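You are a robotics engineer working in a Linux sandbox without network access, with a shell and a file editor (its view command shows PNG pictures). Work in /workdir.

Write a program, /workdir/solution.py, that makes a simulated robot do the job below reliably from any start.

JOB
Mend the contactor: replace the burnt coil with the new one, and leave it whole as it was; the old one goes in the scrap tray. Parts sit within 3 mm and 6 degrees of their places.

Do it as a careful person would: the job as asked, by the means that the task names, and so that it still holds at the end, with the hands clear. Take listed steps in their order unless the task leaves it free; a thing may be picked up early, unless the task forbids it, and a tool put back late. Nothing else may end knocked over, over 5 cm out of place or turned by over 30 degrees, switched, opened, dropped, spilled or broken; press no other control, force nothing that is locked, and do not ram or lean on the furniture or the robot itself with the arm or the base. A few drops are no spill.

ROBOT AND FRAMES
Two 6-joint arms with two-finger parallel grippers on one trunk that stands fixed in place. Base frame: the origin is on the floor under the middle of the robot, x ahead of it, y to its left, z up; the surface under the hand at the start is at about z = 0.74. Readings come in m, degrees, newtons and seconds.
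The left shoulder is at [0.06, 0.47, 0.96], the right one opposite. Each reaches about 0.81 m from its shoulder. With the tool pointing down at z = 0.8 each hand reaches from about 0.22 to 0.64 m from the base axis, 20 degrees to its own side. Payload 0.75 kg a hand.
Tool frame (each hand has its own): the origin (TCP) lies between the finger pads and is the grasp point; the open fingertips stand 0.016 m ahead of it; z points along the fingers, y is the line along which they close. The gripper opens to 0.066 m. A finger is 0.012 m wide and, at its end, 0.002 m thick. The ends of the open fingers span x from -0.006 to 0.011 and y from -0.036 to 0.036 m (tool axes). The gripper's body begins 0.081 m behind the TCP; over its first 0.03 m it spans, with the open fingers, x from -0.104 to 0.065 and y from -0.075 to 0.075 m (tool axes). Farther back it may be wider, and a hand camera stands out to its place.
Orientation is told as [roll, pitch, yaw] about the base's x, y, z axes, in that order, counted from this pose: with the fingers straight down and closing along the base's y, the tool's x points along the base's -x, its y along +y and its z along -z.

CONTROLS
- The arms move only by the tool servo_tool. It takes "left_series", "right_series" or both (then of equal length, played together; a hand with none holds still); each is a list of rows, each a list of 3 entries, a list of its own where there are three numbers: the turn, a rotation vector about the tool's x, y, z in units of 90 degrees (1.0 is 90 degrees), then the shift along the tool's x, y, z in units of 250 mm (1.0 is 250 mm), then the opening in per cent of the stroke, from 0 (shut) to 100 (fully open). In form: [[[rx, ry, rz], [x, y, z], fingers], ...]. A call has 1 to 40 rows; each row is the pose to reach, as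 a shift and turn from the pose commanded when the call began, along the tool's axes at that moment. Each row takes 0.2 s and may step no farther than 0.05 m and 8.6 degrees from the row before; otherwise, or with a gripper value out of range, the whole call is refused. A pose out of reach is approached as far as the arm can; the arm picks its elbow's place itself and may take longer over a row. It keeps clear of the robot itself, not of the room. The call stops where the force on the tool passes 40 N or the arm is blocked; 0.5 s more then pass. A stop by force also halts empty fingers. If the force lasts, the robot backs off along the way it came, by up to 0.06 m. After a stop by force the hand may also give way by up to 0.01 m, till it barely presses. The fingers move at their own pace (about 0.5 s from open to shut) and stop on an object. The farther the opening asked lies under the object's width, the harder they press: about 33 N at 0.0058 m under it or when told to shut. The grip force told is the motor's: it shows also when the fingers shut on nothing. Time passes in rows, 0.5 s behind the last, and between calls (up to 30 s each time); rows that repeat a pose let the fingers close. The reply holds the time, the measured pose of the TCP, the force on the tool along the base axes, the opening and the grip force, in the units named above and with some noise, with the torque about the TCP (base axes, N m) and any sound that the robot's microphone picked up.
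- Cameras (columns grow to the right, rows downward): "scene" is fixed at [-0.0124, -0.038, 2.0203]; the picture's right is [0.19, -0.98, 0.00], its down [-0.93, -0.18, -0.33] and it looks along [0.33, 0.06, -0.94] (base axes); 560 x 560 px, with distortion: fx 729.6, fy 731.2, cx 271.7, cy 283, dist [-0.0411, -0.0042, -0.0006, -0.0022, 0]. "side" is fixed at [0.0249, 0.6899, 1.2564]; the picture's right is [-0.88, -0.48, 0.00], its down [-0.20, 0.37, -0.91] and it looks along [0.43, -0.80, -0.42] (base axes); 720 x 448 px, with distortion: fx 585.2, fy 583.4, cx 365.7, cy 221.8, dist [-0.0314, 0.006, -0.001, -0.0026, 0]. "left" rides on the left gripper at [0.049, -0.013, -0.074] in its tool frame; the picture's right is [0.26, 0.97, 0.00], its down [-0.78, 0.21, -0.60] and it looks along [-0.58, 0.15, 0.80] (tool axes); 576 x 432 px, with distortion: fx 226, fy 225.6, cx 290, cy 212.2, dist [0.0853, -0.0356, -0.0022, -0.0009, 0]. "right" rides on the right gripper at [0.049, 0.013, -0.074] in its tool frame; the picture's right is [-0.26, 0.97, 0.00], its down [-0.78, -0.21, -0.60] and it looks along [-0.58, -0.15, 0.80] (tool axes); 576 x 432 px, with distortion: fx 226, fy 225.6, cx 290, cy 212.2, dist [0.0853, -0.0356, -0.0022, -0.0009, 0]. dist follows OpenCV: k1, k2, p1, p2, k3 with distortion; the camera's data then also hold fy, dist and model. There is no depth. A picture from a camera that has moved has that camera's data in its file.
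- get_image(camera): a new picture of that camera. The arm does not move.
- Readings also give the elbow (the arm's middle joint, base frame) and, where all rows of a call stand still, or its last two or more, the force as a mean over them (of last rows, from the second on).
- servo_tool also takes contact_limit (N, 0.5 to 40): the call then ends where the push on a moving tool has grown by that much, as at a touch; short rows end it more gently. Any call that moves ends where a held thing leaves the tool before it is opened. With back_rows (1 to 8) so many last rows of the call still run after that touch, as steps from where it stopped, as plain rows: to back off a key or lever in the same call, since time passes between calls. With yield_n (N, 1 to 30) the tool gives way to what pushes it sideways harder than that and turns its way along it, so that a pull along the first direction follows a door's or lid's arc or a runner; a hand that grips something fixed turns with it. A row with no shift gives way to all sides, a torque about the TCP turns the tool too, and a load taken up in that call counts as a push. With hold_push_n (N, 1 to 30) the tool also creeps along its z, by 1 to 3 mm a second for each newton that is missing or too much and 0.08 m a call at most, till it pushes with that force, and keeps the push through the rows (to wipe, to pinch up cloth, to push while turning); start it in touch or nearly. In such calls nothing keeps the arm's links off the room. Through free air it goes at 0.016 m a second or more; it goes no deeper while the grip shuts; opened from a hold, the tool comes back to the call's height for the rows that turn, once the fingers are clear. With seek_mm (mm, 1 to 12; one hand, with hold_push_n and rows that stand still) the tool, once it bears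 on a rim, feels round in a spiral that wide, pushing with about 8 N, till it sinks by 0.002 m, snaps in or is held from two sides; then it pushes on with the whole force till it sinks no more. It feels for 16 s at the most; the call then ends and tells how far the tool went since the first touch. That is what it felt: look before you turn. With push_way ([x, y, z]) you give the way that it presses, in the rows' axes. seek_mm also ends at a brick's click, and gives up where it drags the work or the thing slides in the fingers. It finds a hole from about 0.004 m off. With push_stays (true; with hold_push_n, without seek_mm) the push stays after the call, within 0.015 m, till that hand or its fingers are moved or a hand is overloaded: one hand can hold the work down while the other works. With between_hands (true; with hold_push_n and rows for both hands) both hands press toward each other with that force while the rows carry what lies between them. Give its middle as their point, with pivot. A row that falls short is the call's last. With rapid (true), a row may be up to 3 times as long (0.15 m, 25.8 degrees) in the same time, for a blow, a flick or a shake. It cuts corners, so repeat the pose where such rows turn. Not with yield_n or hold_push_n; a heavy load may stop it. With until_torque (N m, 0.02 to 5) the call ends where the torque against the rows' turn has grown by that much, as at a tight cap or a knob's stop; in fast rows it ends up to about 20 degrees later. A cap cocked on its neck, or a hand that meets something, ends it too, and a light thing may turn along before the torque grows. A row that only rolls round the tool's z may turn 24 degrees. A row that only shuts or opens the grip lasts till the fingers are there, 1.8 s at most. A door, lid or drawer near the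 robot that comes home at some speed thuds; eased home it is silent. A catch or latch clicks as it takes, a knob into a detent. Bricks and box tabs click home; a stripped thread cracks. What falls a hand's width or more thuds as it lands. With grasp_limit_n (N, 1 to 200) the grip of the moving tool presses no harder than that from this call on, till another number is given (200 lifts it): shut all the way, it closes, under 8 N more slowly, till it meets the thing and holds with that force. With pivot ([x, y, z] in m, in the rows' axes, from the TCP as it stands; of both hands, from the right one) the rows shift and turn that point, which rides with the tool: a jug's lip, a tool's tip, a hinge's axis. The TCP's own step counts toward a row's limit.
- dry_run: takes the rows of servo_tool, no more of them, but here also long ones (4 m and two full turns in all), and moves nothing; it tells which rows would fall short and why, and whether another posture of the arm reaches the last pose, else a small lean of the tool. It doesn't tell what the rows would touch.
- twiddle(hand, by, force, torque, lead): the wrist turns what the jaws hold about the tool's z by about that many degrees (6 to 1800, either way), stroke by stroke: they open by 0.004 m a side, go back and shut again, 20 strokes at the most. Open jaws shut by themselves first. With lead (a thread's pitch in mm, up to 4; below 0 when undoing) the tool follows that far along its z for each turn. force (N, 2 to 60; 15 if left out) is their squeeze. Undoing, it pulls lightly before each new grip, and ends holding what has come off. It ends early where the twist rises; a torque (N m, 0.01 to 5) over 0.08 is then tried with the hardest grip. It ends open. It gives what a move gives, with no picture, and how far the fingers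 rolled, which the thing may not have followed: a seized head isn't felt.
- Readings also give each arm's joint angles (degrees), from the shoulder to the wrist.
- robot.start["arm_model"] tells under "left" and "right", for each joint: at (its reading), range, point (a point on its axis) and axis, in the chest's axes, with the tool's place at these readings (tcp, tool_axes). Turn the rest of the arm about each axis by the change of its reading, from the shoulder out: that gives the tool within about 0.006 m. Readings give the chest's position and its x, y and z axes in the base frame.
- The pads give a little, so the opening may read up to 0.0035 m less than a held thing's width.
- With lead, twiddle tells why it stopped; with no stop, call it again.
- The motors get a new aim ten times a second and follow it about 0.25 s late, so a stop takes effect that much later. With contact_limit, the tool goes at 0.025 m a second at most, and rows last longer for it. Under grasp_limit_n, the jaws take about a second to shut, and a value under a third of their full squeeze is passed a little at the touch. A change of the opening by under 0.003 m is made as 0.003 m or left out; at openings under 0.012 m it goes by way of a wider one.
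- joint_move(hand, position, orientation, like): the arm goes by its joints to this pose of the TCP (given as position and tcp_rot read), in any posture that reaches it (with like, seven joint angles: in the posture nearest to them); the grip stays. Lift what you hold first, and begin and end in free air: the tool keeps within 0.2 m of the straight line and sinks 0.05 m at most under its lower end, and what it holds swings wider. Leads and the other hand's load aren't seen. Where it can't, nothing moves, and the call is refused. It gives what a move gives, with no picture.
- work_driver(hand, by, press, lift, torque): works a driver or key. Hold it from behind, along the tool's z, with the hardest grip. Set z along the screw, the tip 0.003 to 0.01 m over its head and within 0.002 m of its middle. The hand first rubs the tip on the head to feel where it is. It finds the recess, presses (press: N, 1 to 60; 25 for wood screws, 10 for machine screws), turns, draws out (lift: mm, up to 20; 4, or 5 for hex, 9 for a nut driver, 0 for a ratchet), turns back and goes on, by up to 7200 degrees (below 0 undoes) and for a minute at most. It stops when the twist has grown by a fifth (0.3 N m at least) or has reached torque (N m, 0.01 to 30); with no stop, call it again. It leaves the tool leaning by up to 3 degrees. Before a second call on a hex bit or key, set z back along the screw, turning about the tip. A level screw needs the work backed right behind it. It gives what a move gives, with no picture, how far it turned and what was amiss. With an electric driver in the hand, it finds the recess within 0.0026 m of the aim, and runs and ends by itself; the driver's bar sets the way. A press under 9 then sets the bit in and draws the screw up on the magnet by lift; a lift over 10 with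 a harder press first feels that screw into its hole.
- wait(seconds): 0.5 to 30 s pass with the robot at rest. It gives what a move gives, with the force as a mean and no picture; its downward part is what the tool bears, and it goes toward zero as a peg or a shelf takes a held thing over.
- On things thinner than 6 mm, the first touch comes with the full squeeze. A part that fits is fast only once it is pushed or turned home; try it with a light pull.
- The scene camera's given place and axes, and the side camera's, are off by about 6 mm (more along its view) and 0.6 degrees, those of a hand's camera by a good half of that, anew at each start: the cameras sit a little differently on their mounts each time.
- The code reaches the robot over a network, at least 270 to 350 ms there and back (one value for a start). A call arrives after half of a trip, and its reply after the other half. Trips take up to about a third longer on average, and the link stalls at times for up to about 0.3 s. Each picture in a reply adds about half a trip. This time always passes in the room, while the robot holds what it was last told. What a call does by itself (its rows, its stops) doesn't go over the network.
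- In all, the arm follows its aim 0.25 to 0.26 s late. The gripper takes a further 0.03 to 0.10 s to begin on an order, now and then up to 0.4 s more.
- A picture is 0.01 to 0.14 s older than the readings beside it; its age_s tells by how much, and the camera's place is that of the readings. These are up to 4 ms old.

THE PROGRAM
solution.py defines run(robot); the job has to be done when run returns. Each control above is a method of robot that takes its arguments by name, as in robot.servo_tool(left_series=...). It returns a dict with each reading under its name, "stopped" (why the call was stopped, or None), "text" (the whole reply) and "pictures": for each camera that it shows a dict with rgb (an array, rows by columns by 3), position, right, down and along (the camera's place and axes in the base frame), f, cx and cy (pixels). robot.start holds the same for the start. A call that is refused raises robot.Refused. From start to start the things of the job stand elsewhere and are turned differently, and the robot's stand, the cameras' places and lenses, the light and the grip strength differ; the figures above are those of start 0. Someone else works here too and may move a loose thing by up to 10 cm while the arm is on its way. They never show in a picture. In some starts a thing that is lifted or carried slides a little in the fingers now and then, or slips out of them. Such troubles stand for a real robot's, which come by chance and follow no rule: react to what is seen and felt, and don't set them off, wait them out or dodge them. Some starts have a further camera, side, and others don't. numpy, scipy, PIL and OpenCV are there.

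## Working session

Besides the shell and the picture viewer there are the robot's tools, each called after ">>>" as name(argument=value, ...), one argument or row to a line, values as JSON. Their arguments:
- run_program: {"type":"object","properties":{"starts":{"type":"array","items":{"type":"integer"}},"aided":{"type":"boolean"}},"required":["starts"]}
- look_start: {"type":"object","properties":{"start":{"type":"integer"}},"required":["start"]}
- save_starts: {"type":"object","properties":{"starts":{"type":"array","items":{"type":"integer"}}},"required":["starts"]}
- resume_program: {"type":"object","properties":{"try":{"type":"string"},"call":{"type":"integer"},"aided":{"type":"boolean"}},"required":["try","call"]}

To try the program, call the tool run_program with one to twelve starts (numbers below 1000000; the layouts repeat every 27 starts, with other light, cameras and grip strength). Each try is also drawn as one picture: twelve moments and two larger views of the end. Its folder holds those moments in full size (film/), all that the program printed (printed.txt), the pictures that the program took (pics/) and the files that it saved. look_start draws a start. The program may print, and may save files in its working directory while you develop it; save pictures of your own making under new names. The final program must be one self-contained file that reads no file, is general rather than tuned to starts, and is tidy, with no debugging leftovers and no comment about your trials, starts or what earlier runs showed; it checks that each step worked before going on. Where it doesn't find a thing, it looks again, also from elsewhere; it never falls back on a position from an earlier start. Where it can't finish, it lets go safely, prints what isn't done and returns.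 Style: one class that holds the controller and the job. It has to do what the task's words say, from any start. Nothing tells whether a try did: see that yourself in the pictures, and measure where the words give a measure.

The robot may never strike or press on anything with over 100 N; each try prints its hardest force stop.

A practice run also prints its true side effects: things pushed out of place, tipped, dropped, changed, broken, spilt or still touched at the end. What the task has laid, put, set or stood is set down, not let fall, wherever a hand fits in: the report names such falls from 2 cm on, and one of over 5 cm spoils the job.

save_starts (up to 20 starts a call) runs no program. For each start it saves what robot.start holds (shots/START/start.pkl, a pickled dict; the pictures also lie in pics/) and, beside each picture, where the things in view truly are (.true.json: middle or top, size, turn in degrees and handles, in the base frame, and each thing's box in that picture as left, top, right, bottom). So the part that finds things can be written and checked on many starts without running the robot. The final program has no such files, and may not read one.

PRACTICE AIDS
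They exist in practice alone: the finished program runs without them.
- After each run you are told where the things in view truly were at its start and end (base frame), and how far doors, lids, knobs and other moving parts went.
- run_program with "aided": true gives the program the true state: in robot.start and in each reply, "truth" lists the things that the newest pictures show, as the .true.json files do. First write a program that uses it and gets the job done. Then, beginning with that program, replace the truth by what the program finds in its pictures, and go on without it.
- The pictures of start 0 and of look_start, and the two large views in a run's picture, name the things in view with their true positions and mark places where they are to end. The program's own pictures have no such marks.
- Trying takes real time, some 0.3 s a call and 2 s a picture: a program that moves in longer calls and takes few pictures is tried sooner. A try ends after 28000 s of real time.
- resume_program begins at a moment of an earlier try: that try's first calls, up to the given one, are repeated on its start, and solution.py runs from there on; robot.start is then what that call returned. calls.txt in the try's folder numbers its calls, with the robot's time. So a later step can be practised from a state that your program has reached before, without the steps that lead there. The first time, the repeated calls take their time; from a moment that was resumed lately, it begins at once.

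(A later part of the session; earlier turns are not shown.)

```bash
cd /workdir; ls; wc -l src/*.py; cat dev/build.sh
```

```text
__pycache__
core.py
dev
final_v066.py
pics
runs
shots
solution.py
src
src_v009
src_v012
src_v016
src_v017
src_v020
src_v022
src_v023
src_v028
src_v033
src_v036
src_v042
src_v049
src_v051
src_v053
src_v057
src_v061
src_v063
src_v064
src_v066
start0
  182 src/a_geometry.py
  298 src/b_vision.py
  236 src/c_hand.py
  932 src/d_job.py
 1648 total
#!/bin/bash
cd /workdir; cat src/a_geometry.py src/b_vision.py src/c_hand.py src/d_job.py > core.py
if [ "$1" = final ]; then cp core.py solution.py; else cat core.py dev/hook.py | sed "s/^VERBOSE = 1/VERBOSE = ${1:-1}/" > solution.py; fi
python3 -m py_compile solution.py && wc -l core.py
```

```bash
cd /workdir; cat src/d_job.py
```

```text
# ---------------------------------------------------------------- the job

STEPS = (("cover", "aside"), ("carrier", "aside"), ("armature", "aside"), ("burnt coil", "tray"),
         ("new coil", "seat"), ("armature", "seat"), ("carrier", "seat"), ("cover", "seat"))
FAIR_FIT, GOOD_FIT, SURE_FIT, CLEAR_FIT, FINE_FIT = 0.35, 0.45, 0.55, 0.62, 0.75  # shares of edges seen
LEAST_SIZE = 130  # pixels of edge without which a thing sought from close by is not believed
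SLACK = 11 * MM  # by which the fingers open wider than a part where there is little room
STRAY = 0.12  # how far a thing is likely to end up from where it was moved or fell
TOUCH = 13  # an upward force, in newtons, that the joints' friction does not explain
PATIENCE = 900  # seconds after which a step is not tried again
TRUNK_REACH, TRUNK_HEIGHT = 0.195, 0.11  # the hands keep off the robot by so much, ahead and above
SWEEP = [np.array([x, y, TABLE]) for y in (0.1, 0.25, -0.05, 0.4, -0.2) for x in (0.33, 0.48)]
# A part that is hard to get at may be taken with the hand canted toward either finger.
CANTS = about(FINGERTIP, np.outer([0, -16, 16], [DEG, 0, 0])) @ shift(np.outer([0, -3, -3], MM * UP))
# A motor leads its joint by the friction, and by a sag that grows with the lever of the hand's
# weight (first row turning down, second row up). A joint at rest sticks, then slips by a least step.
FRICTION = np.array([0.13, 0.35, 0.39, 0.16, 0.22, 0.17]) * DEG
SAG = np.array([[0, 4.0, 0.8, 2.2, 3.6, 0], [0, 0.95, 0.8, 2.2, 3.6, 0]]) * DEG
SLIP = np.array([0.14, 0.2, 0.45, 0.2, 0.28, 0.25]) * DEG
JOINT_SETS = np.array(list(np.ndindex((2,) * 6)))[1:]
# Errors of the tool that count alike: about x, y, z and along x, y, z.
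LEEWAY = np.array([0.9 * DEG, 0.9 * DEG, 0.6 * DEG, 0.5 * MM, 0.5 * MM, 1.8 * MM])


class Mender:
    """Drives both arms through the job. A step that goes wrong raises an error and is redone."""

    def __init__(self, robot):
        self.robot, self.reading = robot, robot.start
        self.arms = [self.new_arm(side) for side in ("left", "right")]
        self.things = {}  # the poses of the things that are not in a hand
        self.lost = {}  # where things were that went astray and have not been picked up since
        self.misses = dict.fromkeys(BODIES, 0)  # how often running each part could not be picked up
        self.latched, self.mishaps = True, 0  # mishaps counts those not yet cleared up
        self.mat = np.ones(MAP_SHAPE, bool)
        self.backdrop = np.full(MAP_SHAPE, TABLE + 0.1, np.float32)

    def new_arm(self, side):
        """An arm's measures and state.

        aim holds the motors' angles and trim what has been learnt about their leads. bias corrects
        the joints' readings, and skew and offset what is left of the tool's error. A fix is a pair
        of joint angles and the tool's pose as seen at them; bearings are the fixes by the contactor.
        mount is the camera's pose, and grip that of the held part, in the tool's axes.
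        """
        start = self.robot.start
        model = start["arm_model"][side]
        chain = np.array([model["point"][1], model["point"][3], model["point"][5], model["tcp"]])
        arm = SimpleNamespace(
            side=side, lengths=norm(np.diff(chain, axis=0)),
            shoulder=start["chest position"] + chain[0] @ np.array(start["chest axes"]),
            trim=np.zeros((2, 6)), bias=np.zeros(6), skew=np.eye(4), offset=np.zeros(3),
            fixed_at=None, fixes=[], bearings=[], mount=None, mount_score=-1.0,
            parked=False, opening=STROKE, holds=None, grip=None)
        arm.angles = joints_read(arm, start)
        arm.aim = self.resting_aim(arm)
        return arm

    # ------------------------------------------------------------ moving

    def width(self, arm):
        return self.reading[arm.side + "_grip_width"]

    def push(self, arm):
        """The upward force on the tool."""
        return self.reading[arm.side + "_wrist_force"][2]

    def tool(self, arm, angles=None):
        """The tool's true pose: that of the joints, corrected by what the camera last saw."""
        read = tool_for(arm, (arm.angles if angles is None else angles) + arm.bias)
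        true = arm.skew @ read
        true[..., :3, 3] = read[..., :3, 3] + arm.offset
        return true

    def held(self, arm):
        """The pose of the held part."""
        return self.tool(arm) @ arm.grip

    def joints(self, arm, tools):
        """The joint angles at which the tool truly has these poses."""
        read = inverse(arm.skew) @ tools
        read[..., :3, 3] = tools[..., :3, 3] - arm.offset
        return joints_for(arm, read) - arm.bias

    def swung(self, arm, tool, rise):
        """The pose to which the shoulder alone brings the tool when it lifts it by that much."""
        angles = self.joints(arm, tool)
        return self.tool(arm, angles + np.eye(6)[1] * rise / rates(arm, angles)[5, 1])

    def leads(self, arm, angles):
        """By how much each motor has to lead its joint to turn it down (first row) or up."""
        return np.outer([-1, 1], FRICTION) + SAG * rates(arm, angles)[5] + arm.trim

    def resting_aim(self, arm):
        return arm.angles + self.leads(arm, arm.angles).mean(0)

    def reckon_aim(self, arm):
        """After a mishap, take the motors' aim to be one at which free joints would rest as they do."""
        arm.aim = arm.angles + np.clip(arm.aim - arm.angles, *self.leads(arm, arm.angles))

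    def command(self, arm, aims):
        """Send the motors through these joint angles, in rows that servo_tool accepts."""
        path = [arm.aim]
        for aim in aims:
            a, b = tool_for(arm, np.array([path[-1], aim]))
            rows = int(max(norm(b[:3, 3] - a[:3, 3]) / 0.04, angle_between(a, b) / (7 * DEG))) + 1
            path += list(np.linspace(path[-1], aim, rows + 1)[1:])
        for first in range(1, len(path), 40):
            aims = np.array(path[first:first + 40])
            rows = [[(rotvec_of(step) / (np.pi / 2)).tolist(), (step[:3, 3] / 0.25).tolist(),
                     float(100 * arm.opening / STROKE)]
                    for step in inverse(tool_for(arm, arm.aim)) @ tool_for(arm, aims)]
            self.reading = self.robot.servo_tool(**{arm.side + "_series": rows})
            arm.angles, arm.aim, arm.parked = joints_read(arm, self.reading), aims[-1], False
            self.check_move(arm)

    def check_move(self, arm):
        """Listen for the cover's latch, and raise an error if the move stopped or lost its load."""
        self.latched |= "snap" in self.reading.get("heard", "")
        trouble = self.reading["stopped"]
        if trouble:
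            arm.trim[:] = 0
            arm.aim = self.resting_aim(arm)
        elif "out of reach" in self.reading["text"]:
            trouble = "a pose is out of reach"
            self.reckon_aim(arm)
        if arm.holds and self.width(arm) < width_in(arm.holds, inverse(arm.grip)) - 8 * MM:
            name, arm.holds = arm.holds, None
            self.things[name] = self.held(arm)
            self.lose(name, "left the fingers")
        if trouble:
            raise RuntimeError(trouble)

    def follow(self, arm, path, free=True):
        """Move through joint angles with each motor leading, and learn from where the joints stop."""
        there, since, way, aims = arm.angles, arm.angles, np.zeros(6), [arm.aim]
        for angles in path:
            turning = np.sign(angles - there) * (np.abs(angles - there) > SLIP / 3)
            since = np.where(turning * (turning != way), there, since)
            way, there = np.where(turning, turning, way), np.where(turning, angles, there)
            down, up = self.leads(arm, angles)
            aims.append(np.where(turning, angles + np.where(turning > 0, up, down), aims[-1]))
        self.command(arm, aims[1:])
        asked, short = np.abs(there - since), there - arm.angles
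        telling = (asked > 0.9 * SLIP) & (free | (short * way < 0.4 * asked))
        sides = np.array([way < 0, way > 0]) | (asked > 5 * DEG)
        arm.trim += 0.45 * np.clip(short, -DEG, DEG) * telling * sides
        drift = arm.trim.mean(0) - np.clip(arm.trim.mean(0), -0.6 * DEG, 0.6 * DEG)
        arm.aim, arm.trim = arm.aim - drift, np.clip(arm.trim - drift, -1.2 * DEG, 1.2 * DEG)

    def glide(self, arm, goal, stride=10 * MM, free=True):
        """Move the tool in a straight line; free tells that nothing should be in its way."""
        self.follow(arm, self.joints(arm, line_between(self.tool(arm), goal, stride)), free)

    def errors(self, arm, goal):
        """What each joint does at the fingertips or the held part, and what is wanted, in leeways."""
        point = arm.grip[:3, 3] if arm.holds else FINGERTIP
        effects = rates(arm, arm.angles, point) / LEEWAY[:, None]
        return effects, effects @ (self.joints(arm, goal) - arm.angles)

    def nudge(self, arm, goal, free=True):
        """Make a short move with only those joints that are worth unsticking."""
        effects, wanted = self.errors(arm, goal)
        steps = np.linalg.pinv(effects * JOINT_SETS[:, None]) @ wanted
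        steps = JOINT_SETS * np.sign(steps) * np.maximum(np.abs(steps), SLIP)
        reversing = steps * (arm.aim - self.resting_aim(arm)) < 0
        scatter = JOINT_SETS * SLIP * norm(effects.T) * np.where(reversing, 0.7, 0.5)
        best = np.argmin(np.hypot(norm(steps @ effects.T - wanted), norm(scatter)))
        self.follow(arm, [arm.angles + steps[best]], free)

    def settle(self, arm, goal, leeways, tries=5):
        """Bring the tool within so many leeways of the goal; True if something bears it up."""
        if np.abs(self.errors(arm, goal)[1]).max() > 8:
            self.glide(arm, goal)
        for _ in range(tries):
            if self.push(arm) < TOUCH and np.abs(self.errors(arm, goal)[1]).max() > leeways:
                self.nudge(arm, goal)
        return self.push(arm) > TOUCH

    def descend(self, arm, goal, stride, way=UP):
        """Go down to the goal in short steps; True if something bears the tool up."""
        height = self.tool(arm)[2, 3] - goal[2, 3]
        for level in np.linspace(height, 0, int(max(height, 0) / stride) + 2)[1:]:
            self.nudge(arm, raised(goal, level, way), free=False)
            before, height = height, self.tool(arm)[2, 3] - goal[2, 3]
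            push, stalled = self.push(arm), before - height < 0.4 * stride
            if push > TOUCH or stalled and height - level > (4 if push > 10.5 else 6) * MM:
                return True
        return False

    def relax(self, arm):
        """Stop pressing: aim each joint where it stands."""
        self.command(arm, [self.resting_aim(arm)])

    def set_fingers(self, arm, opening):
        arm.opening = min(opening, STROKE)
        self.command(arm, [arm.aim] * 2)

    def ground(self, margin, without=None):
        """Heights of everything on the table, each thing widened by the margin."""
        heights = [heights_of(name, at) for name, at in self.things.items() if name != without]
        return widened(np.max(heights + [self.backdrop], 0), margin)

    def adopt_fix(self, arm, angles, true):
        """Correct the tool's pose so that it is the true one at these joint angles."""
        read, arm.fixed_at = tool_for(arm, angles + arm.bias), angles
        arm.skew, arm.offset = pose(rotvec_of(true @ inverse(read))), (true - read)[:3, 3]

    def recall_fix(self, arm, goal):
        """Correct the tool's pose as the camera did in the posture most like the goal's."""
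        if arm.fixes:
            there, last = self.joints(arm, goal), (arm.fixed_at, self.tool(arm, arm.fixed_at))
            self.adopt_fix(arm, *min(arm.fixes + [last], key=lambda fix: np.abs(fix[0] - there).sum()))

    def travel(self, arm, goal):
        """Go to the goal, or as low over it as is safe, rising no more than the ground demands."""
        self.recall_fix(arm, goal)
        start, points = self.tool(arm), hand_points(self.width(arm))
        margin = 18 * MM if arm.fixed_at is not None else 35 * MM
        if arm.holds:
            points, margin = np.vstack([points, apply(arm.grip, BODIES[arm.holds].points[::3])]), 14 * MM
        first, last = self.joints(arm, np.array([start, goal]))
        count = int(max(norm((goal - start)[:3, 3]) / 0.025, np.abs(last - first).max() / (6 * DEG)))
        part = np.linspace(0, 1, count + 2)[:, None]
        tools = self.tool(arm, first + part * (last - first))
        lift = margin - clearance(self.ground(14 * MM), tools, points)
        apart = 0.025 * np.maximum(np.abs(part - part.T) * (count + 1) - 1.5, 0)
        dip = min(count, 6) * 2.5 * MM  # in fast moves the joints trail unevenly
        heights = (tools[:, 2, 3] + lift + dip - 0.7 * apart).max(1)  # ramps lead up to each obstacle
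        heights = np.minimum(np.maximum.accumulate(heights), np.maximum.accumulate(heights[::-1])[::-1])
        tools = raised(tools, np.maximum(heights - tools[:, 2, 3], 0))
        self.follow(arm, self.joints(arm, np.concatenate([
            line_between(start, tools[0], 12 * MM), tools[1:],
            line_between(tools[-1], raised(goal, max(lift[-1], 0)), 15 * MM)])))

    def park(self, arm):
        if not arm.parked:
            self.travel(arm, shift([*arm.shoulder[:2] + [0.27, 0], TABLE + 0.24]) @ turn("y", np.pi))
            arm.parked = True

    def make_way(self, arm):
        """Park the other arm."""
        self.park(self.arms[arm is self.arms[0]])

    # ------------------------------------------------------------ looking

    def picture(self, camera):
        return self.robot.get_image(camera=camera)["pictures"][camera]

    def calibrate(self, arm, picture):
        """Find where the camera sits on the hand from the outline of the open fingers."""
        view = view_of(picture)
        view.camera = inverse(tool_for(arm, arm.angles)) @ view.camera
        found = best_match(view, [lambda change: finger_edges(view, self.width(arm), change)],
                           spread(view.camera, (0.3, 0.3, 0.3), (2, 2, 4.5)), 24)
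        if found and found.score > arm.mount_score:
            arm.mount, arm.mount_score = inverse(found.correction) @ view.camera, found.score

    def hand_view(self, arm):
        """A new view from the hand's camera, with the fingers masked out."""
        picture = self.picture(arm.side)
        if arm.mount_score < 0.95 and self.width(arm) > 60 * MM:
            self.calibrate(arm, picture)
        tool = self.tool(arm)
        view = view_of(picture, tool @ arm.mount)
        for shape in (FINGER_BLADE, FINGER_KNUCKLE):
            for finger in both_fingers(shape, self.width(arm)):
                fill_hull(view.free, project(view, apply(tool, finger)), 0)
        view.free = cv2.erode(view.free, np.ones((7, 7), np.uint8))
        return view

    def scene_view(self):
        self.withdraw()
        return view_of(self.picture("scene"))

    def doubt(self, arm, afresh=False):
        """How unsure the tool's pose is; that grows with the way gone since the camera fixed it."""
< truncated lines 278-631 >
...lf.arms])

        start, grasps, rests = self.things[name][None], grasps_of(name, where == "seat"), rests_of(name)
        grasps = grasps[np.minimum((start @ grasps)[:, 2, 2], grasps[:, 2, 2]) < -0.5]
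        takes = grasps @ CANTS[:, None]
        picks = np.array([efforts(start, some) + cost for some, cost in zip(takes, (0, 15, 15))])
        cants, picks = picks.argmin(0), picks.min(0)
        ends, end_costs = self.goals(name, where)
        drops = efforts(ends, grasps) + end_costs[:, None]
        if where == "seat":
            drops += 12 * (grasps[:, 2, 2] > -np.cos(32 * DEG))
        costs = picks + drops
        for stands, bearable in ((rests[0], 7), (rests[1:3], np.inf), (rests[3:], np.inf)):
            if costs.min(initial=np.inf) < bearable:
                break
            spots, spot_costs = self.free_spots(name, stands)
            keep = np.argsort(spot_costs + 20 * np.abs(spots[:, 1, 3]))[:1500]
            stops = efforts(spots[keep], grasps)
            onward = (stops + drops.min(1, initial=np.inf)[:, None]).min((0, 2)) + spot_costs[keep] + 3
            drops = stops + onward[:, None]
            if (picks + drops).min(initial=np.inf) < costs.min(initial=np.inf):
                costs, ends, where = picks + drops, spots[keep], "aside"
        if not np.isfinite(costs).any():
            self.lose(name, "can't be taken as it lies")
        side, end, grasp = np.unravel_index(costs.argmin(), costs.shape)
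        return self.arms[side], takes[cants[side, 0, grasp], grasp], ends[end], where

    def plan_shove(self, name):
        """The push that best frees a part: the arm, the tool's pose by the part and the move, or None."""
        at, shape, grasps = self.things[name], BODIES[name], grasps_of(name, False)
        core, best = apply(at, 0.9 * shape.points + 0.1 * shape.middle), (np.inf, None)
        foot = apply(at, hull_of(name))[:, 2].min()
        for way, tools in pushes_of(name, at):
            moves = shift(np.outer(np.arange(0, 101, 10) * MM, way))
            hits = (look_up(self.ground(0, name), apply(moves, core)) > foot + 2 * MM).sum(1)
            takes = np.min([self.efforts(arm, name, moves @ at, grasps) for arm in self.arms], (0, 2))
            worth = (np.maximum.accumulate(hits) <= hits[0]) & (norm(moves[:, :3, 3]) > 25 * MM)
            ends = np.where(worth, 3 * takes + 10 * norm(moves[:, :3, 3]), np.inf)
            for arm in self.arms:
                along = np.maximum.accumulate(self.costs(arm, moves[:, None] @ tools, 0, name))
                costs = self.costs(arm, tools, 0) + along + ends[:, None]
                if costs.min() < best[0]:
                    move, tool = np.unravel_index(costs.argmin(), costs.shape)
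                    best = costs.min(), (arm, inverse(at) @ tools[tool], shift(6 * MM * way) @ moves[move])
        return best[1]

    # ------------------------------------------------------------ handling

    def approach(self, arm, name, grasp):
        """Bring the open fingers just over a part, looking at it on the way."""
        planned = self.things[name]
        self.travel(arm, raised(planned @ grasp @ shift(-30 * MM * UP), 30 * MM))
        for look in range(4):
            self.see(arm, name)
            distance, angle = misfit(name, self.things[name], planned)
            if distance > 20 * MM or angle > 12 * DEG:
                raise RuntimeError(f"the {name} does not lie as was thought")
            at = self.things[name]
            goal, way = at @ grasp, way_out(at, grasp)
            gap = (self.tool(arm) - goal)[:3, 3]
            if look and norm(gap - gap[2] * way) < 4 * MM:
                break
            depth = apply(at, hull_of(name))[:, 2].max() - apply(goal, hand_points(STROKE))[:, 2].min()
            self.settle(arm, raised(goal, depth + 7 * MM, way), 3)

    def feel_for_mat(self, arm, name, goal):
        """Fix the tool's height by touch, beside a part too slim to show how far away it is."""
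        if self.descend(arm, raised(goal, -25 * MM), 5 * MM):
            self.relax(arm)
            height = clearance(self.ground(0, name), self.tool(arm), hand_points(self.width(arm)))
            arm.offset = arm.offset - np.clip(height, -8 * MM, 8 * MM) * UP
        self.glide(arm, raised(goal, 4 * MM))

    def pick(self, arm, name, grasp):
        """Take hold of a part, and check by the fingers' width that it is held."""
        self.approach(arm, name, grasp)
        goal, way = self.things[name] @ grasp, way_out(self.things[name], grasp)
        if clearance(self.ground(14 * MM, name), goal, hand_points(STROKE)) < 0:
            self.set_fingers(arm, width_in(name, grasp) + SLACK)
        if name == "armature" and name in self.lost and not self.is_over_base(name, self.things[name]):
            self.feel_for_mat(arm, name, goal)
        if self.descend(arm, raised(goal, 1.5 * MM, way), 6 * MM, way) or self.settle(arm, goal, 1.5, 4):
            height = (self.tool(arm) - goal)[2, 3]
            if height > 6 * MM:
                self.lose(name, "does not let the fingers down beside it")
            self.relax(arm)
            self.glide(arm, raised(goal, height + 2 * MM, way))
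        self.set_fingers(arm, 0)
        excess, canted = self.width(arm) - width_in(name, grasp) + MM, np.abs(grasp[:3, 1]).max() < 0.99
        if not -3 * MM < excess < (7 if canted else 3) * MM:
            self.lose(name, "is not between the fingers")
        arm.holds, arm.grip = name, inverse(self.tool(arm)) @ self.things.pop(name)
        self.lost.pop(name, None)
        self.misses[name] = 0
        self.latched &= name != "cover"
        if canted and excess > 2 * MM:
            raise RuntimeError(f"the {name} is wedged askew in the fingers")
        arm.grip = squared(name, arm.grip)

    def shove(self, name, arm, push, move):
        """Slide a part along the mat with shut fingers; it then has to be looked for."""
        self.misses[name] = 0
        self.make_way(arm)
        self.travel(arm, raised(self.things[name] @ push, 45 * MM))
        self.see(arm, name)
        goal = self.things[name] @ push
        self.set_fingers(arm, 0)
        self.settle(arm, raised(goal, 36 * MM), 3)
        if self.descend(arm, goal, 6 * MM):
            self.relax(arm)
            goal = raised(self.tool(arm), 3 * MM)
            self.glide(arm, goal)
        self.glide(arm, move @ goal, 6 * MM, free=False)
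        self.things[name] = move @ self.things[name]
        self.lose(name, "had to be pushed into the open")

    def release(self, arm):
        """Let go of a part that rests on something, and rise to where the camera sees it."""
        self.relax(arm)
        self.things[arm.holds], arm.holds = self.held(arm), None
        self.set_fingers(arm, self.width(arm) + SLACK)
        self.glide(arm, raised(self.tool(arm), 38 * MM))
        self.set_fingers(arm, STROKE)

    def set_down(self, arm, goal, in_tray=False):
        """Lower the held part until the mat or the tray bears it, let go and look at it."""
        name = arm.holds
        self.travel(arm, goal @ inverse(arm.grip))
        view = self.hand_view(arm)
        self.see_grip(arm, view)
        if in_tray:
            before = self.things["tray"]
            self.see_loose(arm, view, "tray")
            goal = self.things["tray"] @ inverse(before) @ goal
        tool = goal @ inverse(arm.grip)
        self.settle(arm, raised(tool, 8 * MM), 4)
        if not self.descend(arm, raised(tool, -24 * MM), 4 * MM):
            raise RuntimeError(f"nothing bears the {name}")
        self.release(arm)
        arm.offset = arm.offset + (middle_of(name, goal) - middle_of(name, self.things[name])) * UP
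        self.things[name] = goal
        self.see_loose(arm, self.hand_view(arm), name)

    def abandon(self, arm):
        """Lay the held part on whatever is beneath it."""
        name, tool = arm.holds, self.tool(arm)
        self.descend(arm, raised(tool, TABLE - 20 * MM - tool[2, 3]), 6 * MM)
        self.release(arm)
        self.lose(name, "had to be let go")

    def line_up(self, arm, seat):
        """Look and correct until the shoulder alone lowers the held part into its guides."""
        name, shape = arm.holds, BODIES[arm.holds]
        foot, rim = hull_of(name)[::2], raised(seat, shape.rim - shape.seat)
        for look in range(5):
            view = self.hand_view(arm)
            if not self.see_grip(arm, view, 0.1 if name == "armature" else 0):
                raise RuntimeError(f"the {name} can't be made out in the hand")
            self.see_base(arm, view)
            gap = (self.held(arm) - rim)[2, 3]
            miss = apply(inverse(rim) @ self.swung(arm, self.tool(arm), -gap) @ arm.grip, foot) - foot
            aligned = np.abs(miss[:, :2]).max() < (0.6 + 0.25 * look) * MM and np.ptp(miss[:, 2]) < 3 * MM
            if aligned and gap < 9 * MM:
                break
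            over = self.swung(arm, rim @ inverse(arm.grip), gap if 3 * MM < gap < 7 * MM else 5 * MM)
            self.settle(arm, over, 1.2 if gap < 10 * MM else 2, tries=4)
        entered = self.swung(arm, self.tool(arm), (rim - self.held(arm))[2, 3] - 4 * MM)
        self.follow(arm, [self.joints(arm, entered)], free=False)

    def sink(self, arm, seat):
        """Lower the held part, circling under light pressure where it lands on a rim; True if home."""
        shape, tool = BODIES[arm.holds], seat @ inverse(arm.grip)
        circle = turn("z", np.arange(12) * np.pi / 6)[:, :3, 0]
        height = (self.tool(arm) - tool)[2, 3]
        landed = height > shape.rim - shape.seat - 2.5 * MM
        for radius, leeway in np.array([(1.5, 3), (1.8, 4), (2.4, 4), (2.7, 4)]) * MM:
            if landed:
                self.relax(arm)
                ring = shift(radius * circle) @ raised(tool, height - 4.5 * MM)
                self.follow(arm, self.joints(arm, ring), free=False)
            self.descend(arm, raised(tool, -8 * MM), 4.5 * MM)
            height = (self.tool(arm) - tool)[2, 3]
            landed = height > leeway
            if not landed:
                return True
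        return False

    def insert(self, arm, seat):
        """Put the held part into its seat, let go and look at it."""
        name, shape = arm.holds, BODIES[arm.holds]
        self.glide(arm, raised(self.tool(arm), 20 * MM))
        self.see_grip(arm, self.hand_view(arm))
        self.travel(arm, seat @ inverse(arm.grip))
        for _ in range(3):
            self.line_up(arm, seat)
            if self.sink(arm, seat):
                self.release(arm)
                self.see_seated(arm, name)
                return
            self.relax(arm)
            self.glide(arm, raised(seat @ inverse(arm.grip), shape.rim - shape.seat + 12 * MM), 6 * MM)
        raise RuntimeError(f"the {name} does not go in")

    def press_home(self, arm):
        """Push on the middle of the cover with shut fingers until it is heard to snap in."""
        over = self.tool(arm)
        top = apply(self.things["cover"], 2 * BODIES["cover"].middle[None])
        touching = shift((top - apply(over, FINGERTIP[None]))[0]) @ over
        self.set_fingers(arm, 0)
        self.settle(arm, raised(touching, 7 * MM), 4)
        for depth in np.arange(3, 46, 3) * MM:
            if not self.latched and self.push(arm) < 31:
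                strayed = (self.tool(arm) - touching)[:3, 3] * (1 - UP)
                self.glide(arm, shift(-depth * UP - strayed) @ touching, 4 * MM, free=False)
        self.relax(arm)
        self.glide(arm, over)
        self.set_fingers(arm, STROKE)
        if not self.latched:
            raise RuntimeError("the cover does not snap in")

    # ------------------------------------------------------------ the whole

    def advance(self, name, where):
        """Make the next move that takes a part toward its place; True once it is seen to be there."""
        for thing in (name, "tray") if where == "tray" else (name,):
            if thing not in self.things:
                self.find(thing)
        if self.is_at(name, where):
            return True
        if self.misses[name] and not self.is_over_base(name, self.things[name]):
            self.see_neighbours(name)
            shove = self.misses[name] > 2 and self.plan_shove(name)
            if shove:
                self.shove(name, *shove)
        self.misses[name] += 1
        arm, grasp, goal, where = self.plan(name, where)
        self.make_way(arm)
        self.pick(arm, name, grasp)
        if where == "seat":
            self.insert(arm, goal)
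            if name == "cover" and self.is_seated(name):
                self.press_home(arm)
        else:
            self.set_down(arm, goal, in_tray=where == "tray")
        return False

    def recover(self):
        """Get the hands empty and clear after a step that went wrong."""
        for arm in self.arms:
            if arm.parked:
                continue
            self.relax(arm)
            if not arm.holds:
                self.set_fingers(arm, self.width(arm) + SLACK)
            if self.tool(arm)[2, 3] < TABLE + 0.12:
                self.glide(arm, raised(self.tool(arm), 30 * MM))
            self.reckon_aim(arm)
            if arm.holds and self.mishaps > 4:
                self.abandon(arm)
            elif arm.holds:
                with suppress(RuntimeError):
                    self.see_grip(arm, self.hand_view(arm))
                self.set_down(arm, self.refuge(arm))
            self.set_fingers(arm, STROKE)
        self.mishaps = 0

    def withdraw(self):
        for arm in self.arms:
            self.park(arm)
        return True

    def persist(self, step, *arguments):
        """Repeat a step until it reports success, clearing up after each mishap; False if in vain."""
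        deadline = self.reading["time"] + PATIENCE
        for _ in range(12):
            try:
                if self.mishaps:
                    self.recover()
                if self.reading["time"] > deadline:
                    break
                if step(*arguments):
                    return True
            except Exception as trouble:  # whatever it is, the hands must end empty and clear
                print(f"Trouble: {trouble}.")
                self.mishaps += 1
        return False

    def mend(self):
        """Take the steps in turn; a part that is out of the contactor does not hold up the rest."""
        undone = list(STEPS)
        for name, where in STEPS if self.persist(self.survey) else ():
            if self.persist(self.advance, name, where):
                undone.remove((name, where))
            elif where == "seat" or self.is_over_base(name, {**self.lost, **self.others()}[name]):
                break
        self.persist(self.withdraw)
        if undone:
            print("Not done:", ", ".join(f"{name} to {where}" for name, where in undone))


def run(robot):
    Mender(robot).mend()
```

```bash
cd /workdir; sed -n 275,632p src/d_job.py
```

```text
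    def doubt(self, arm, afresh=False):
        """How unsure the tool's pose is; that grows with the way gone since the camera fixed it."""
        tilt, place = 3.0, 11.0
        if arm.fixed_at is not None and not afresh:
            gone = np.abs(arm.angles - arm.fixed_at).sum() / DEG
            tilt, place = min(0.5 + 0.025 * gone, 2.5), min(1.2 + 0.07 * gone, 7.0)
        return spread(shift(self.tool(arm)[:3, 3]), [tilt] * 3, [place, place, min(place, 6)])

    def others(self, *names):
        """The poses of all things but these, with what the hands hold."""
        held = {arm.holds: self.held(arm) for arm in self.arms if arm.holds}
        return {name: at for name, at in {**self.things, **held}.items() if name not in names}

    def lose(self, name, reason):
        """Give up a thing's pose, so that it will be looked for again."""
        self.lost[name] = self.things.pop(name)
        raise RuntimeError(f"the {name} {reason}")

    def refix(self, arm, view, correction, bearing=False):
        """Correct the tool's pose, and with it the view's; a bearing also tells the joints' biases."""
        fix, view.camera = (arm.angles, correction @ self.tool(arm)), correction @ view.camera
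        if bearing:
            arm.bearings.append(fix)
            arm.bias = joint_biases(arm)
        if not arm.holds:
            arm.fixes.append(fix)
        self.adopt_fix(arm, *fix)
        for other in self.arms:
            if other.fixed_at is None:  # the offset is largely the scene camera's error, which both share
                other.offset = 0.7 * arm.offset * (1 - UP)

    def see_base(self, arm, view, without=None):
        """Fix the tool's pose by the contactor, which stands still; a poor fit widens the search."""
        whole = {name: at for name, at in self.things.items()
                 if name == "base" or name != without and self.is_seated(name)}
        around = [{name: shift([x, y, 0]) @ at for name, at in whole.items()}
                  for x, y in np.mgrid[-22:23:22, -22:23:22].reshape(2, -1).T * MM]
        fits, doubt = [], self.doubt(arm)
        for guesses, twists, tries in (([whole], doubt, 24), ([whole], 2 * doubt, 60),
                                       (around, self.doubt(arm, afresh=True), 12)):
            found = fit(view, guesses, self.others(*whole), twists, tries)
            fits.append(found if found and found.size > LEAST_SIZE else None)
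            found = best_of(fits, (0, 0.03, 0.1), GOOD_FIT)
            if found and found.score > CLEAR_FIT:
                break
        if not found:
            raise RuntimeError("the contactor is not where it was expected")
        bearing = found.score > CLEAR_FIT and norm((view.camera - whole["base"])[:3, 3]) < 0.27
        self.refix(arm, view, whole["base"] @ inverse(found.poses["base"]), bearing)

    def see_label(self, view):
        """Check by its label and the old coil's terminals which way round the contactor stands."""
        whole = self.others("tray", "new coil")
        ways = [{name: at @ turn("z", angle) for name, at in whole.items()} for angle in (0, np.pi)]
        self.things.update(likeliest(view, ways, self.others(*whole)))

    def see_terminals(self, view, name):
        """Check by its terminals which way round and up the new coil is."""
        if name == "new coil":
            ways = [{name: at} for at in self.things[name] @ COIL_LIKES]
            self.things.update(likeliest(view, ways, self.others(name)))

    def see_loose(self, arm, view, name):
        """Look for a thing that lies on the table near its known place, and level the tool by it."""
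        at, doubt = self.things[name], self.doubt(arm)
        if name == "armature":  # too slim to tell the tool's tilt or height
            doubt = doubt * np.array([0.05, 0.05, 1, 1.3, 1.3, 0.5])[:, None]
        twists = np.vstack([doubt, spread(shift(middle_of(name, at)), (0.1, 0.1, 4), (4, 4, 0.1))])
        turnable = "coil" in name and abs(at[2, 2]) > 0.9
        guesses = at @ (COVER_LIKES if name == "cover" else COIL_LIKES[:2 if turnable else 1])
        found = fit(view, [{name: guess} for guess in guesses], self.others(name), twists, 30)
        if not found or found.score < (CLEAR_FIT if name == "cover" else GOOD_FIT):  # its slots repeat
            self.lose(name, "is not where it was expected")
        seen, up = found.poses[name], UP @ guesses[found.index][:3, :3]
        levelling = about(self.tool(arm)[:3, 3], np.cross(seen[:3, :3] @ up, UP))
        gap = middle_of(name, at) - middle_of(name, levelling @ seen)
        correction = shift(gap if arm.fixed_at is None and norm(gap) < 35 * MM else gap * UP) @ levelling
        self.refix(arm, view, correction)
        self.things[name] = correction @ seen
        self.see_terminals(view, name)

    def see_grip(self, arm, view, margin=0.0):
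        """Measure how the held part sits; a change has to fit better by the margin. False if unseen."""
        name, tool, others = arm.holds, self.tool(arm), self.others(arm.holds)
        at, pads = self.held(arm), tool @ shift(10 * MM * UP)
        same, near = spread(pads, [0.1] * 3, [0.1] * 3), spread(pads, (0.6, 0.8, 0.6), (1.5, 0.8, 1.5))
        slide = spread(pads, (0.1, 6, 0.1), (5, 0.05, 5))  # only along the pads can it go far
        kept, eased, slid = (fit(view, [{name: at}], others, twists, tries)
                             for twists, tries in ((same, 1), (near, 12), (slide, 40)))
        slid = slid and fit(view, [slid.poses], others, near, 6)
        found = best_of((kept, eased, slid), (0, margin, margin + 0.08), FAIR_FIT)
        if found:
            arm.grip = inverse(tool) @ found.poses[name]
            return True
        swings = about(pads[:3, 3], np.outer(np.arange(15, 360, 15) * DEG, tool[:3, 1])) @ at
        found = fit(view, [{name: swing} for swing in swings], others, np.vstack([near, slide]), 6)
        if found and found.score > GOOD_FIT:
            arm.grip = inverse(tool) @ found.poses[name]
            raise RuntimeError(f"the {name} has swung round in the fingers")
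        return False

    def fit_in_seat(self, view, name):
        twists = spread(self.seat_of(name), (0.1, 0.1, 0.6), (0.7, 0.7, 0.3))
        return fit(view, [{name: self.seat_of(name)}], self.others(name), twists, 6)

    def see_seated(self, arm, name):
        """Measure where a part lies that was put into the contactor, trusting that it sank home."""
        view, at = self.hand_view(arm), self.things[name]
        with suppress(RuntimeError):  # the part may hide it
            self.see_base(arm, view, without=name)
        free = fit(view, [{name: at}], self.others(name), spread(at, (4, 3, 1.5), (1.5, 1.5, 4)), 40)
        trust = 0.35 if name == "armature" else 0.22
        found = best_of([self.fit_in_seat(view, name), free], (0, trust), GOOD_FIT)
        if not found:
            self.lose(name, "can't be made out in the contactor")
        self.things[name] = found.poses[name]
        self.see_terminals(view, name)

    def see(self, arm, name):
        view = self.hand_view(arm)
        if not self.is_seated(name):
            self.see_loose(arm, view, name)
            return
        self.see_base(arm, view)
        if name == "burnt coil":
            self.see_label(view)

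    def search(self, view, name, doubt=np.zeros((0, 6)), faces=1):
        """Look all over a view for a thing on the mat or in the tray; its fits, the best first."""
        others, rests, fits = self.others(name), rests_of(name)[:faces, :24 // BODIES[name].symmetry], []
        colours = colour_map(view)
        places = sightings(view, colours, name, others, 3)
        if faces > 1 and "tray" in others:
            places.append(others["tray"][:3, 3] + TRAY_FLOOR * UP)
        for place in places:
            guesses = [{name: at} for at in shift(place) @ rests.reshape(-1, 4, 4)]
            if name == "base":
                for guess in guesses:
                    guess["cover"] = raised(guess[name], BODIES["cover"].seat)
            ray = place - view.camera[:3, 3]
            parallax = np.append(np.zeros(3), 0.5 * BODIES[name].half[2] * (ray / ray[2] - UP))
            twists = np.vstack([doubt, parallax, spread(shift(place), (0.1, 0.1, 5), (9, 9, 0.5))])
            found = fit(view, guesses, others, twists, 1)
            if found and wears_its_colours(view, colours, name, found.poses):
                guess, likes = guesses[found.index][name], [found.poses]
                if name == "cover":
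                    likes = [{name: at} for at in found.poses[name] @ COVER_LIKES]
                found = fit(view, likes, others, twists / 2, 20) or found
                slid = (middle_of(name, found.poses[name]) - middle_of(name, guess)) * (1 - UP)
                spin = rotvec_of(found.poses[name] @ inverse(guess)) * UP
                found.at = shift(slid) @ about(place, spin) @ guess
                fits.append(found)
        return sorted(fits, key=lambda found: -found.evidence)

    def hover(self, place, height=0.0):
        """Bring the nearer hand over a place at that height. Gives its view and the doubt about it."""
        arm = self.arms[int(place[1] < 0)]
        way = place[:2] - arm.shoulder[:2]
        lean = np.arctan2(max(norm(way) - 0.45, 0), 0.32)
        self.make_way(arm)
        self.travel(arm, shift([*place[:2], TABLE + height]) @ turn("z", np.arctan2(way[1], way[0]))
                    @ turn("y", np.pi - lean) @ shift((arm.lengths[2] - 0.32 / np.cos(lean)) * UP))
        view = self.hand_view(arm)
        if "base" in self.things:
            with suppress(RuntimeError):
                self.see_base(arm, view)
        return view, self.doubt(arm)

    def look_on_table(self, place, name):
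        """Look for a thing round a place. Gives a score, lower off the bare table, and the pose."""
        faces = dict(base=1, tray=1, cover=6, carrier=6).get(name, 5)  # the rest look alike upside down
        view, doubt = self.hover(place)
        for found in self.search(view, name, doubt, faces):
            clutter = look_up(self.backdrop, middle_of(name, found.at)) - self.backdrop.min()
            if found.score - 10 * clutter > GOOD_FIT and found.size > LEAST_SIZE:
                return found.score - 10 * clutter, found.at
        return 0, None

    def fit_perched(self, view, doubt, place, name):
        """Fit a part in any of the ways in which it may have come to rest on or against other things."""
        others, dice = self.others(name), np.random.default_rng(int(self.reading["time"]))
        ground = np.max([heights_of(other, at) for other, at in others.items()], 0)
        perches = perches_of(name, self.seat_of(name), (20, 25, 25, 40), ground, dice)
        for spot in sightings(view, colour_map(view), name, self.others(name, "tray"), 3):
            if norm((spot - place)[:2]) < STRAY:
                perches += perches_of(name, shift(spot), (10, 10, 180, 55), ground, dice)
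        twists = np.vstack([doubt, spread(shift(place), (4, 4, 4), (4, 4, 3))])
        found = fit(view, [{name: at} for at in perches], others, twists, 1)
        for _ in range(2 if found else 0):
            twists = spread(shift(middle_of(name, found.poses[name])), [10] * 3, [4] * 3)
            found = fit(view, [found.poses], others, twists, 300) or found
        return found

    def look_aslant(self, place, name):
        """Look round a place for a part in, on or against other things. Gives a score and the pose."""
        view, doubt = self.hover(place, 50 * MM)
        colours, ground, seen = colour_map(view), self.ground(6 * MM), [(0, None)]
        seated, perched = self.fit_in_seat(view, name), self.fit_perched(view, doubt, place, name)
        for found, bonus in ((seated, 0.12), (perched, 0)):  # a fit in the seat is seldom a chance match
            if found and found.size > LEAST_SIZE and wears_its_colours(view, colours, name, found.poses):
                seen.append((found.score + bonus, found.poses[name]))
        score, at = max(seen, key=itemgetter(0))
        if score > SURE_FIT and look_up(ground, apply(at, BODIES[name].points)).max() < TABLE + MM:
            return self.look_on_table(middle_of(name, at), name)  # with nothing to lean on, it lies flat
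        return score, at

    def find(self, name):
        """Look for a thing at hints, then all over, asking less of its best fit with each look."""
        last, best = self.lost.get(name), (0, None)
        hints = [middle_of(name, found.at) for found in self.search(self.scene_view(), name)]
        hints[1:1] = [] if last is None else [middle_of(name, last)]
        looks = [(self.look_on_table, place) for place in hints + SWEEP]
        if last is not None and name != "tray":
            looks.insert(len(hints), (self.look_aslant, middle_of(name, last)))
            looks.insert(0 if self.is_over_base(name, last, 30 * MM) else len(hints) + 1,
                         (self.look_aslant, middle_of(name, self.seat_of(name))))
        for count, (look, place) in enumerate(looks):
            score, at = best = max(best, look(place, name), key=itemgetter(0))
            if score > max(FINE_FIT - 0.04 * count, GOOD_FIT if name == "tray" else SURE_FIT):
                self.things[name] = nearest_like(name, at, at if last is None else last)
                return
        raise RuntimeError(f"the {name} was not found")

    def see_neighbours(self, name):
        """Look whether other loose things have been moved up to a part."""
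        view, doubt = self.hover(middle_of(name, self.things[name]))
        for other, at in self.others(name).items():
            for found in [] if self.is_over_base(other, at) else self.search(view, other, doubt)[:1]:
                moved = 10 * MM < misfit(other, found.at, at)[0] < STRAY
                if moved and found.score > SURE_FIT and found.size > LEAST_SIZE:
                    self.things[other] = nearest_like(other, found.at, at)

    def map_table(self, view):
        """Map the mat round the contactor, and allow for whatever may rise beyond the bare table."""
        base, regions = self.things["base"][:3, 3], cv2.connectedComponents(mat_in(view, self.things))[1]
        self.mat = regions == look_up(regions, base)
        bare = cv2.morphologyEx(on_map(view, colour_map(view) == "beige"), cv2.MORPH_OPEN, disc(8))
        bare = cv2.morphologyEx(bare | self.mat, cv2.MORPH_CLOSE, disc(8)) > 0
        beyond = ~in_sight(view, project(view, MAP_POINTS))
        for arm in self.arms:  # past the picture's edge, trust the hands' cameras, less their error
            first = view_of(self.robot.start["pictures"][arm.side])
            self.mat |= beyond & (distance_from(mat_in(first, {}) == 0) > 30 * MM)
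        clutter = np.minimum(2 * distance_from(bare | self.mat), 15 * MM)
        rise = np.maximum(hidden_heights(bare, view.camera[:3, 3], base[0]), clutter)
        rise[MAP_POINTS[..., 0] < TRUNK_REACH] = TRUNK_HEIGHT
        self.backdrop = (TABLE + rise).astype(np.float32)

    def survey(self):
        """Calibrate the hands' cameras, find the things and map the table."""
        for arm in self.arms:
            self.calibrate(arm, self.robot.start["pictures"][arm.side])
        view = self.scene_view()
        for name in ("base", "tray", "new coil"):
            fits = self.search(view, name)
            if fits and fits[0].score > GOOD_FIT:
                self.things[name] = fits[0].at
            else:
                self.find(name)
            if name == "base":
                self.things.update({part: self.seat_of(part) for part, _ in STEPS[:4]})
        self.map_table(view)
        return True

    # ------------------------------------------------------------ planning

    def seat_of(self, name):
        return raised(self.things["base"], BODIES[name].seat)

    def is_seated(self, name):
        distance, angle = misfit(name, self.things[name], self.seat_of(name))
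        return name != "base" and distance < 3.2 * MM and angle < 4 * DEG

    def is_over_base(self, name, at, margin=0.0):
        offset = apply(inverse(self.things["base"]), middle_of(name, at)[None])[0]
        return (np.abs(offset) < BODIES["base"].half + margin)[:2].all()

    def is_at(self, name, where):
        """Whether a part was last seen in its seat, aside or in the tray."""
        if where == "seat":
            return self.is_seated(name) and name not in self.lost and (name != "cover" or self.latched)
        if where == "aside":
            return not self.is_over_base(name, self.things[name])
        spot = apply(inverse(self.things["tray"]) @ self.things[name], hull_of(name))
        return np.abs(spot[:, :2]).max() < 53 * MM and spot[:, 2].min() < TRAY_FLOOR + 4 * MM

    def free_spots(self, name, rests):
        """Poses for a part on the free mat, with a cost for those that are cramped or far off."""
        taken = ~self.mat | (self.ground(6 * MM, name) > TABLE + MM)
        for missing in self.lost.keys() - self.things.keys():
            taken |= norm((MAP_POINTS - self.lost[missing][:3, 3])[..., :2]) < 0.09
        room = distance_from(taken)
        places = MAP_POINTS[::10, ::10][room[::10, ::10] > 30 * MM]
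        spots = (shift(places)[:, None] @ rests.reshape(-1, 4, 4)).reshape(-1, 4, 4)
        gap = look_up(room, apply(spots, BODIES[name].points[::12])).min(1)
        way = norm(spots[:, :2, 3] - self.things["base"][:2, 3])
        cost = (np.maximum(55 * MM - gap, 0) / (20 * MM)) ** 2 + 3 * way
        return spots[gap > 18 * MM], cost[gap > 18 * MM]

    def goals(self, name, where):
        """Poses in which a part may end up, with their costs."""
        if where == "aside":
            axes = pose(rotvec_of(self.things["base"]))
            spots, costs = self.free_spots(name, axes @ turn("z", [0, np.pi / 2]))
            costs += 5 * np.abs(spots[:, :, 0] @ axes[:, 1])  # crosswise only where room is short
            far = np.min([norm(spots[:, :2, 3] - arm.shoulder[:2]) for arm in self.arms], 0) - 0.44
            central = 0.14 - np.abs(spots[:, 1, 3])  # the middle is kept free for handing parts over
            return spots, costs + 15 * np.maximum(far, 0) + 10 * np.maximum(central, 0)
        if where == "tray":
            poses = raised(self.things["tray"], TRAY_FLOOR) @ rests_of(name).reshape(-1, 4, 4)
            return poses, 4.0 * (poses[:, 2, 2] < 0.5)
        return self.seat_of(name)[None], np.zeros(1)

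    def costs(self, arm, tools, openings, without=None):
        """The cost of each tool pose, with the fingers that far open; infinite where it fails."""
        span = norm(tools[..., :3, 3] - arm.offset - arm.lengths[2] * tools[..., :3, 2] - arm.shoulder)
        lean = np.arccos(np.clip(-tools[..., 2, 2], -1, 1))
        able = (span < 0.57) & (span > 0.27) & (lean < 56 * DEG) & (np.abs(tools[..., 2, 1]) < 0.4)
        costs, tools, span, lean = np.full(able.shape, np.inf), tools[able], span[able], lean[able]
        if able.any():
            _, shoulder, _, _, wrist, roll = self.joints(arm, tools).T / DEG
            limited = (shoulder > -13) | (wrist > 116) | (wrist < 20) | (np.abs(roll) > 160)
            snug = np.broadcast_to(openings, able.shape)[able]
            blocked, grazing, brushing, cramped, tight = (
                clearance(self.ground(margin * MM, without), tools, points) < 0.5 * MM
                for margin, points in ((0, hand_points(snug, 0)), (0, hand_points(snug)), (14, PALM),
                                       (6, hand_points(snug)), (14, hand_points(STROKE))))
            stretch = np.maximum(span - 0.51, 0) / 0.025
            strain = (lean / (25 * DEG)) ** 2 + stretch ** 3 + (roll / 180) ** 2
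            risk = 30 * grazing + 20 * brushing + 3 * cramped + tight
            costs[able] = np.where(limited | blocked, np.inf, strain + risk)
        return costs

    def efforts(self, arm, name, places, grasps):
        """The cost of each grasp (columns) on the part at each place (rows)."""
        return np.vstack([self.costs(arm, some[:, None] @ grasps, width_in(name, grasps) + SLACK, name)
                          for some in np.array_split(places, len(places) // 200 + 1)])

    def refuge(self, arm):
        """A pose on the mat for the held part, upright if may be, and not where it just went wrong."""
        self.mat &= norm((MAP_POINTS - self.held(arm)[:3, 3])[..., :2]) > 10 * MM
        for fall in (6 * MM, 15 * MM):  # the fingertips may meet the mat before the part does
            for rests in rests_of(arm.holds):
                spots, costs = self.free_spots(arm.holds, rests)
                costs += self.efforts(arm, arm.holds, raised(spots, fall), inverse(arm.grip)[None])[:, 0]
                if np.isfinite(costs).any():
                    return spots[costs.argmin()]
        raise RuntimeError(f"there is no room to set down the {arm.holds}")

    def plan(self, name, where):
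        """The next move of a part toward its place: the arm, the grasp, the goal and its kind.

        Where no one grasp serves well at both ends, the part stops on the mat and is taken anew. A
        fallen part may have to stand on end before that, and even first be turned as it lies.
        """
        def efforts(places, grasps):
            return np.array([self.efforts(arm, name, places, grasps) for arm in self.arms])
```

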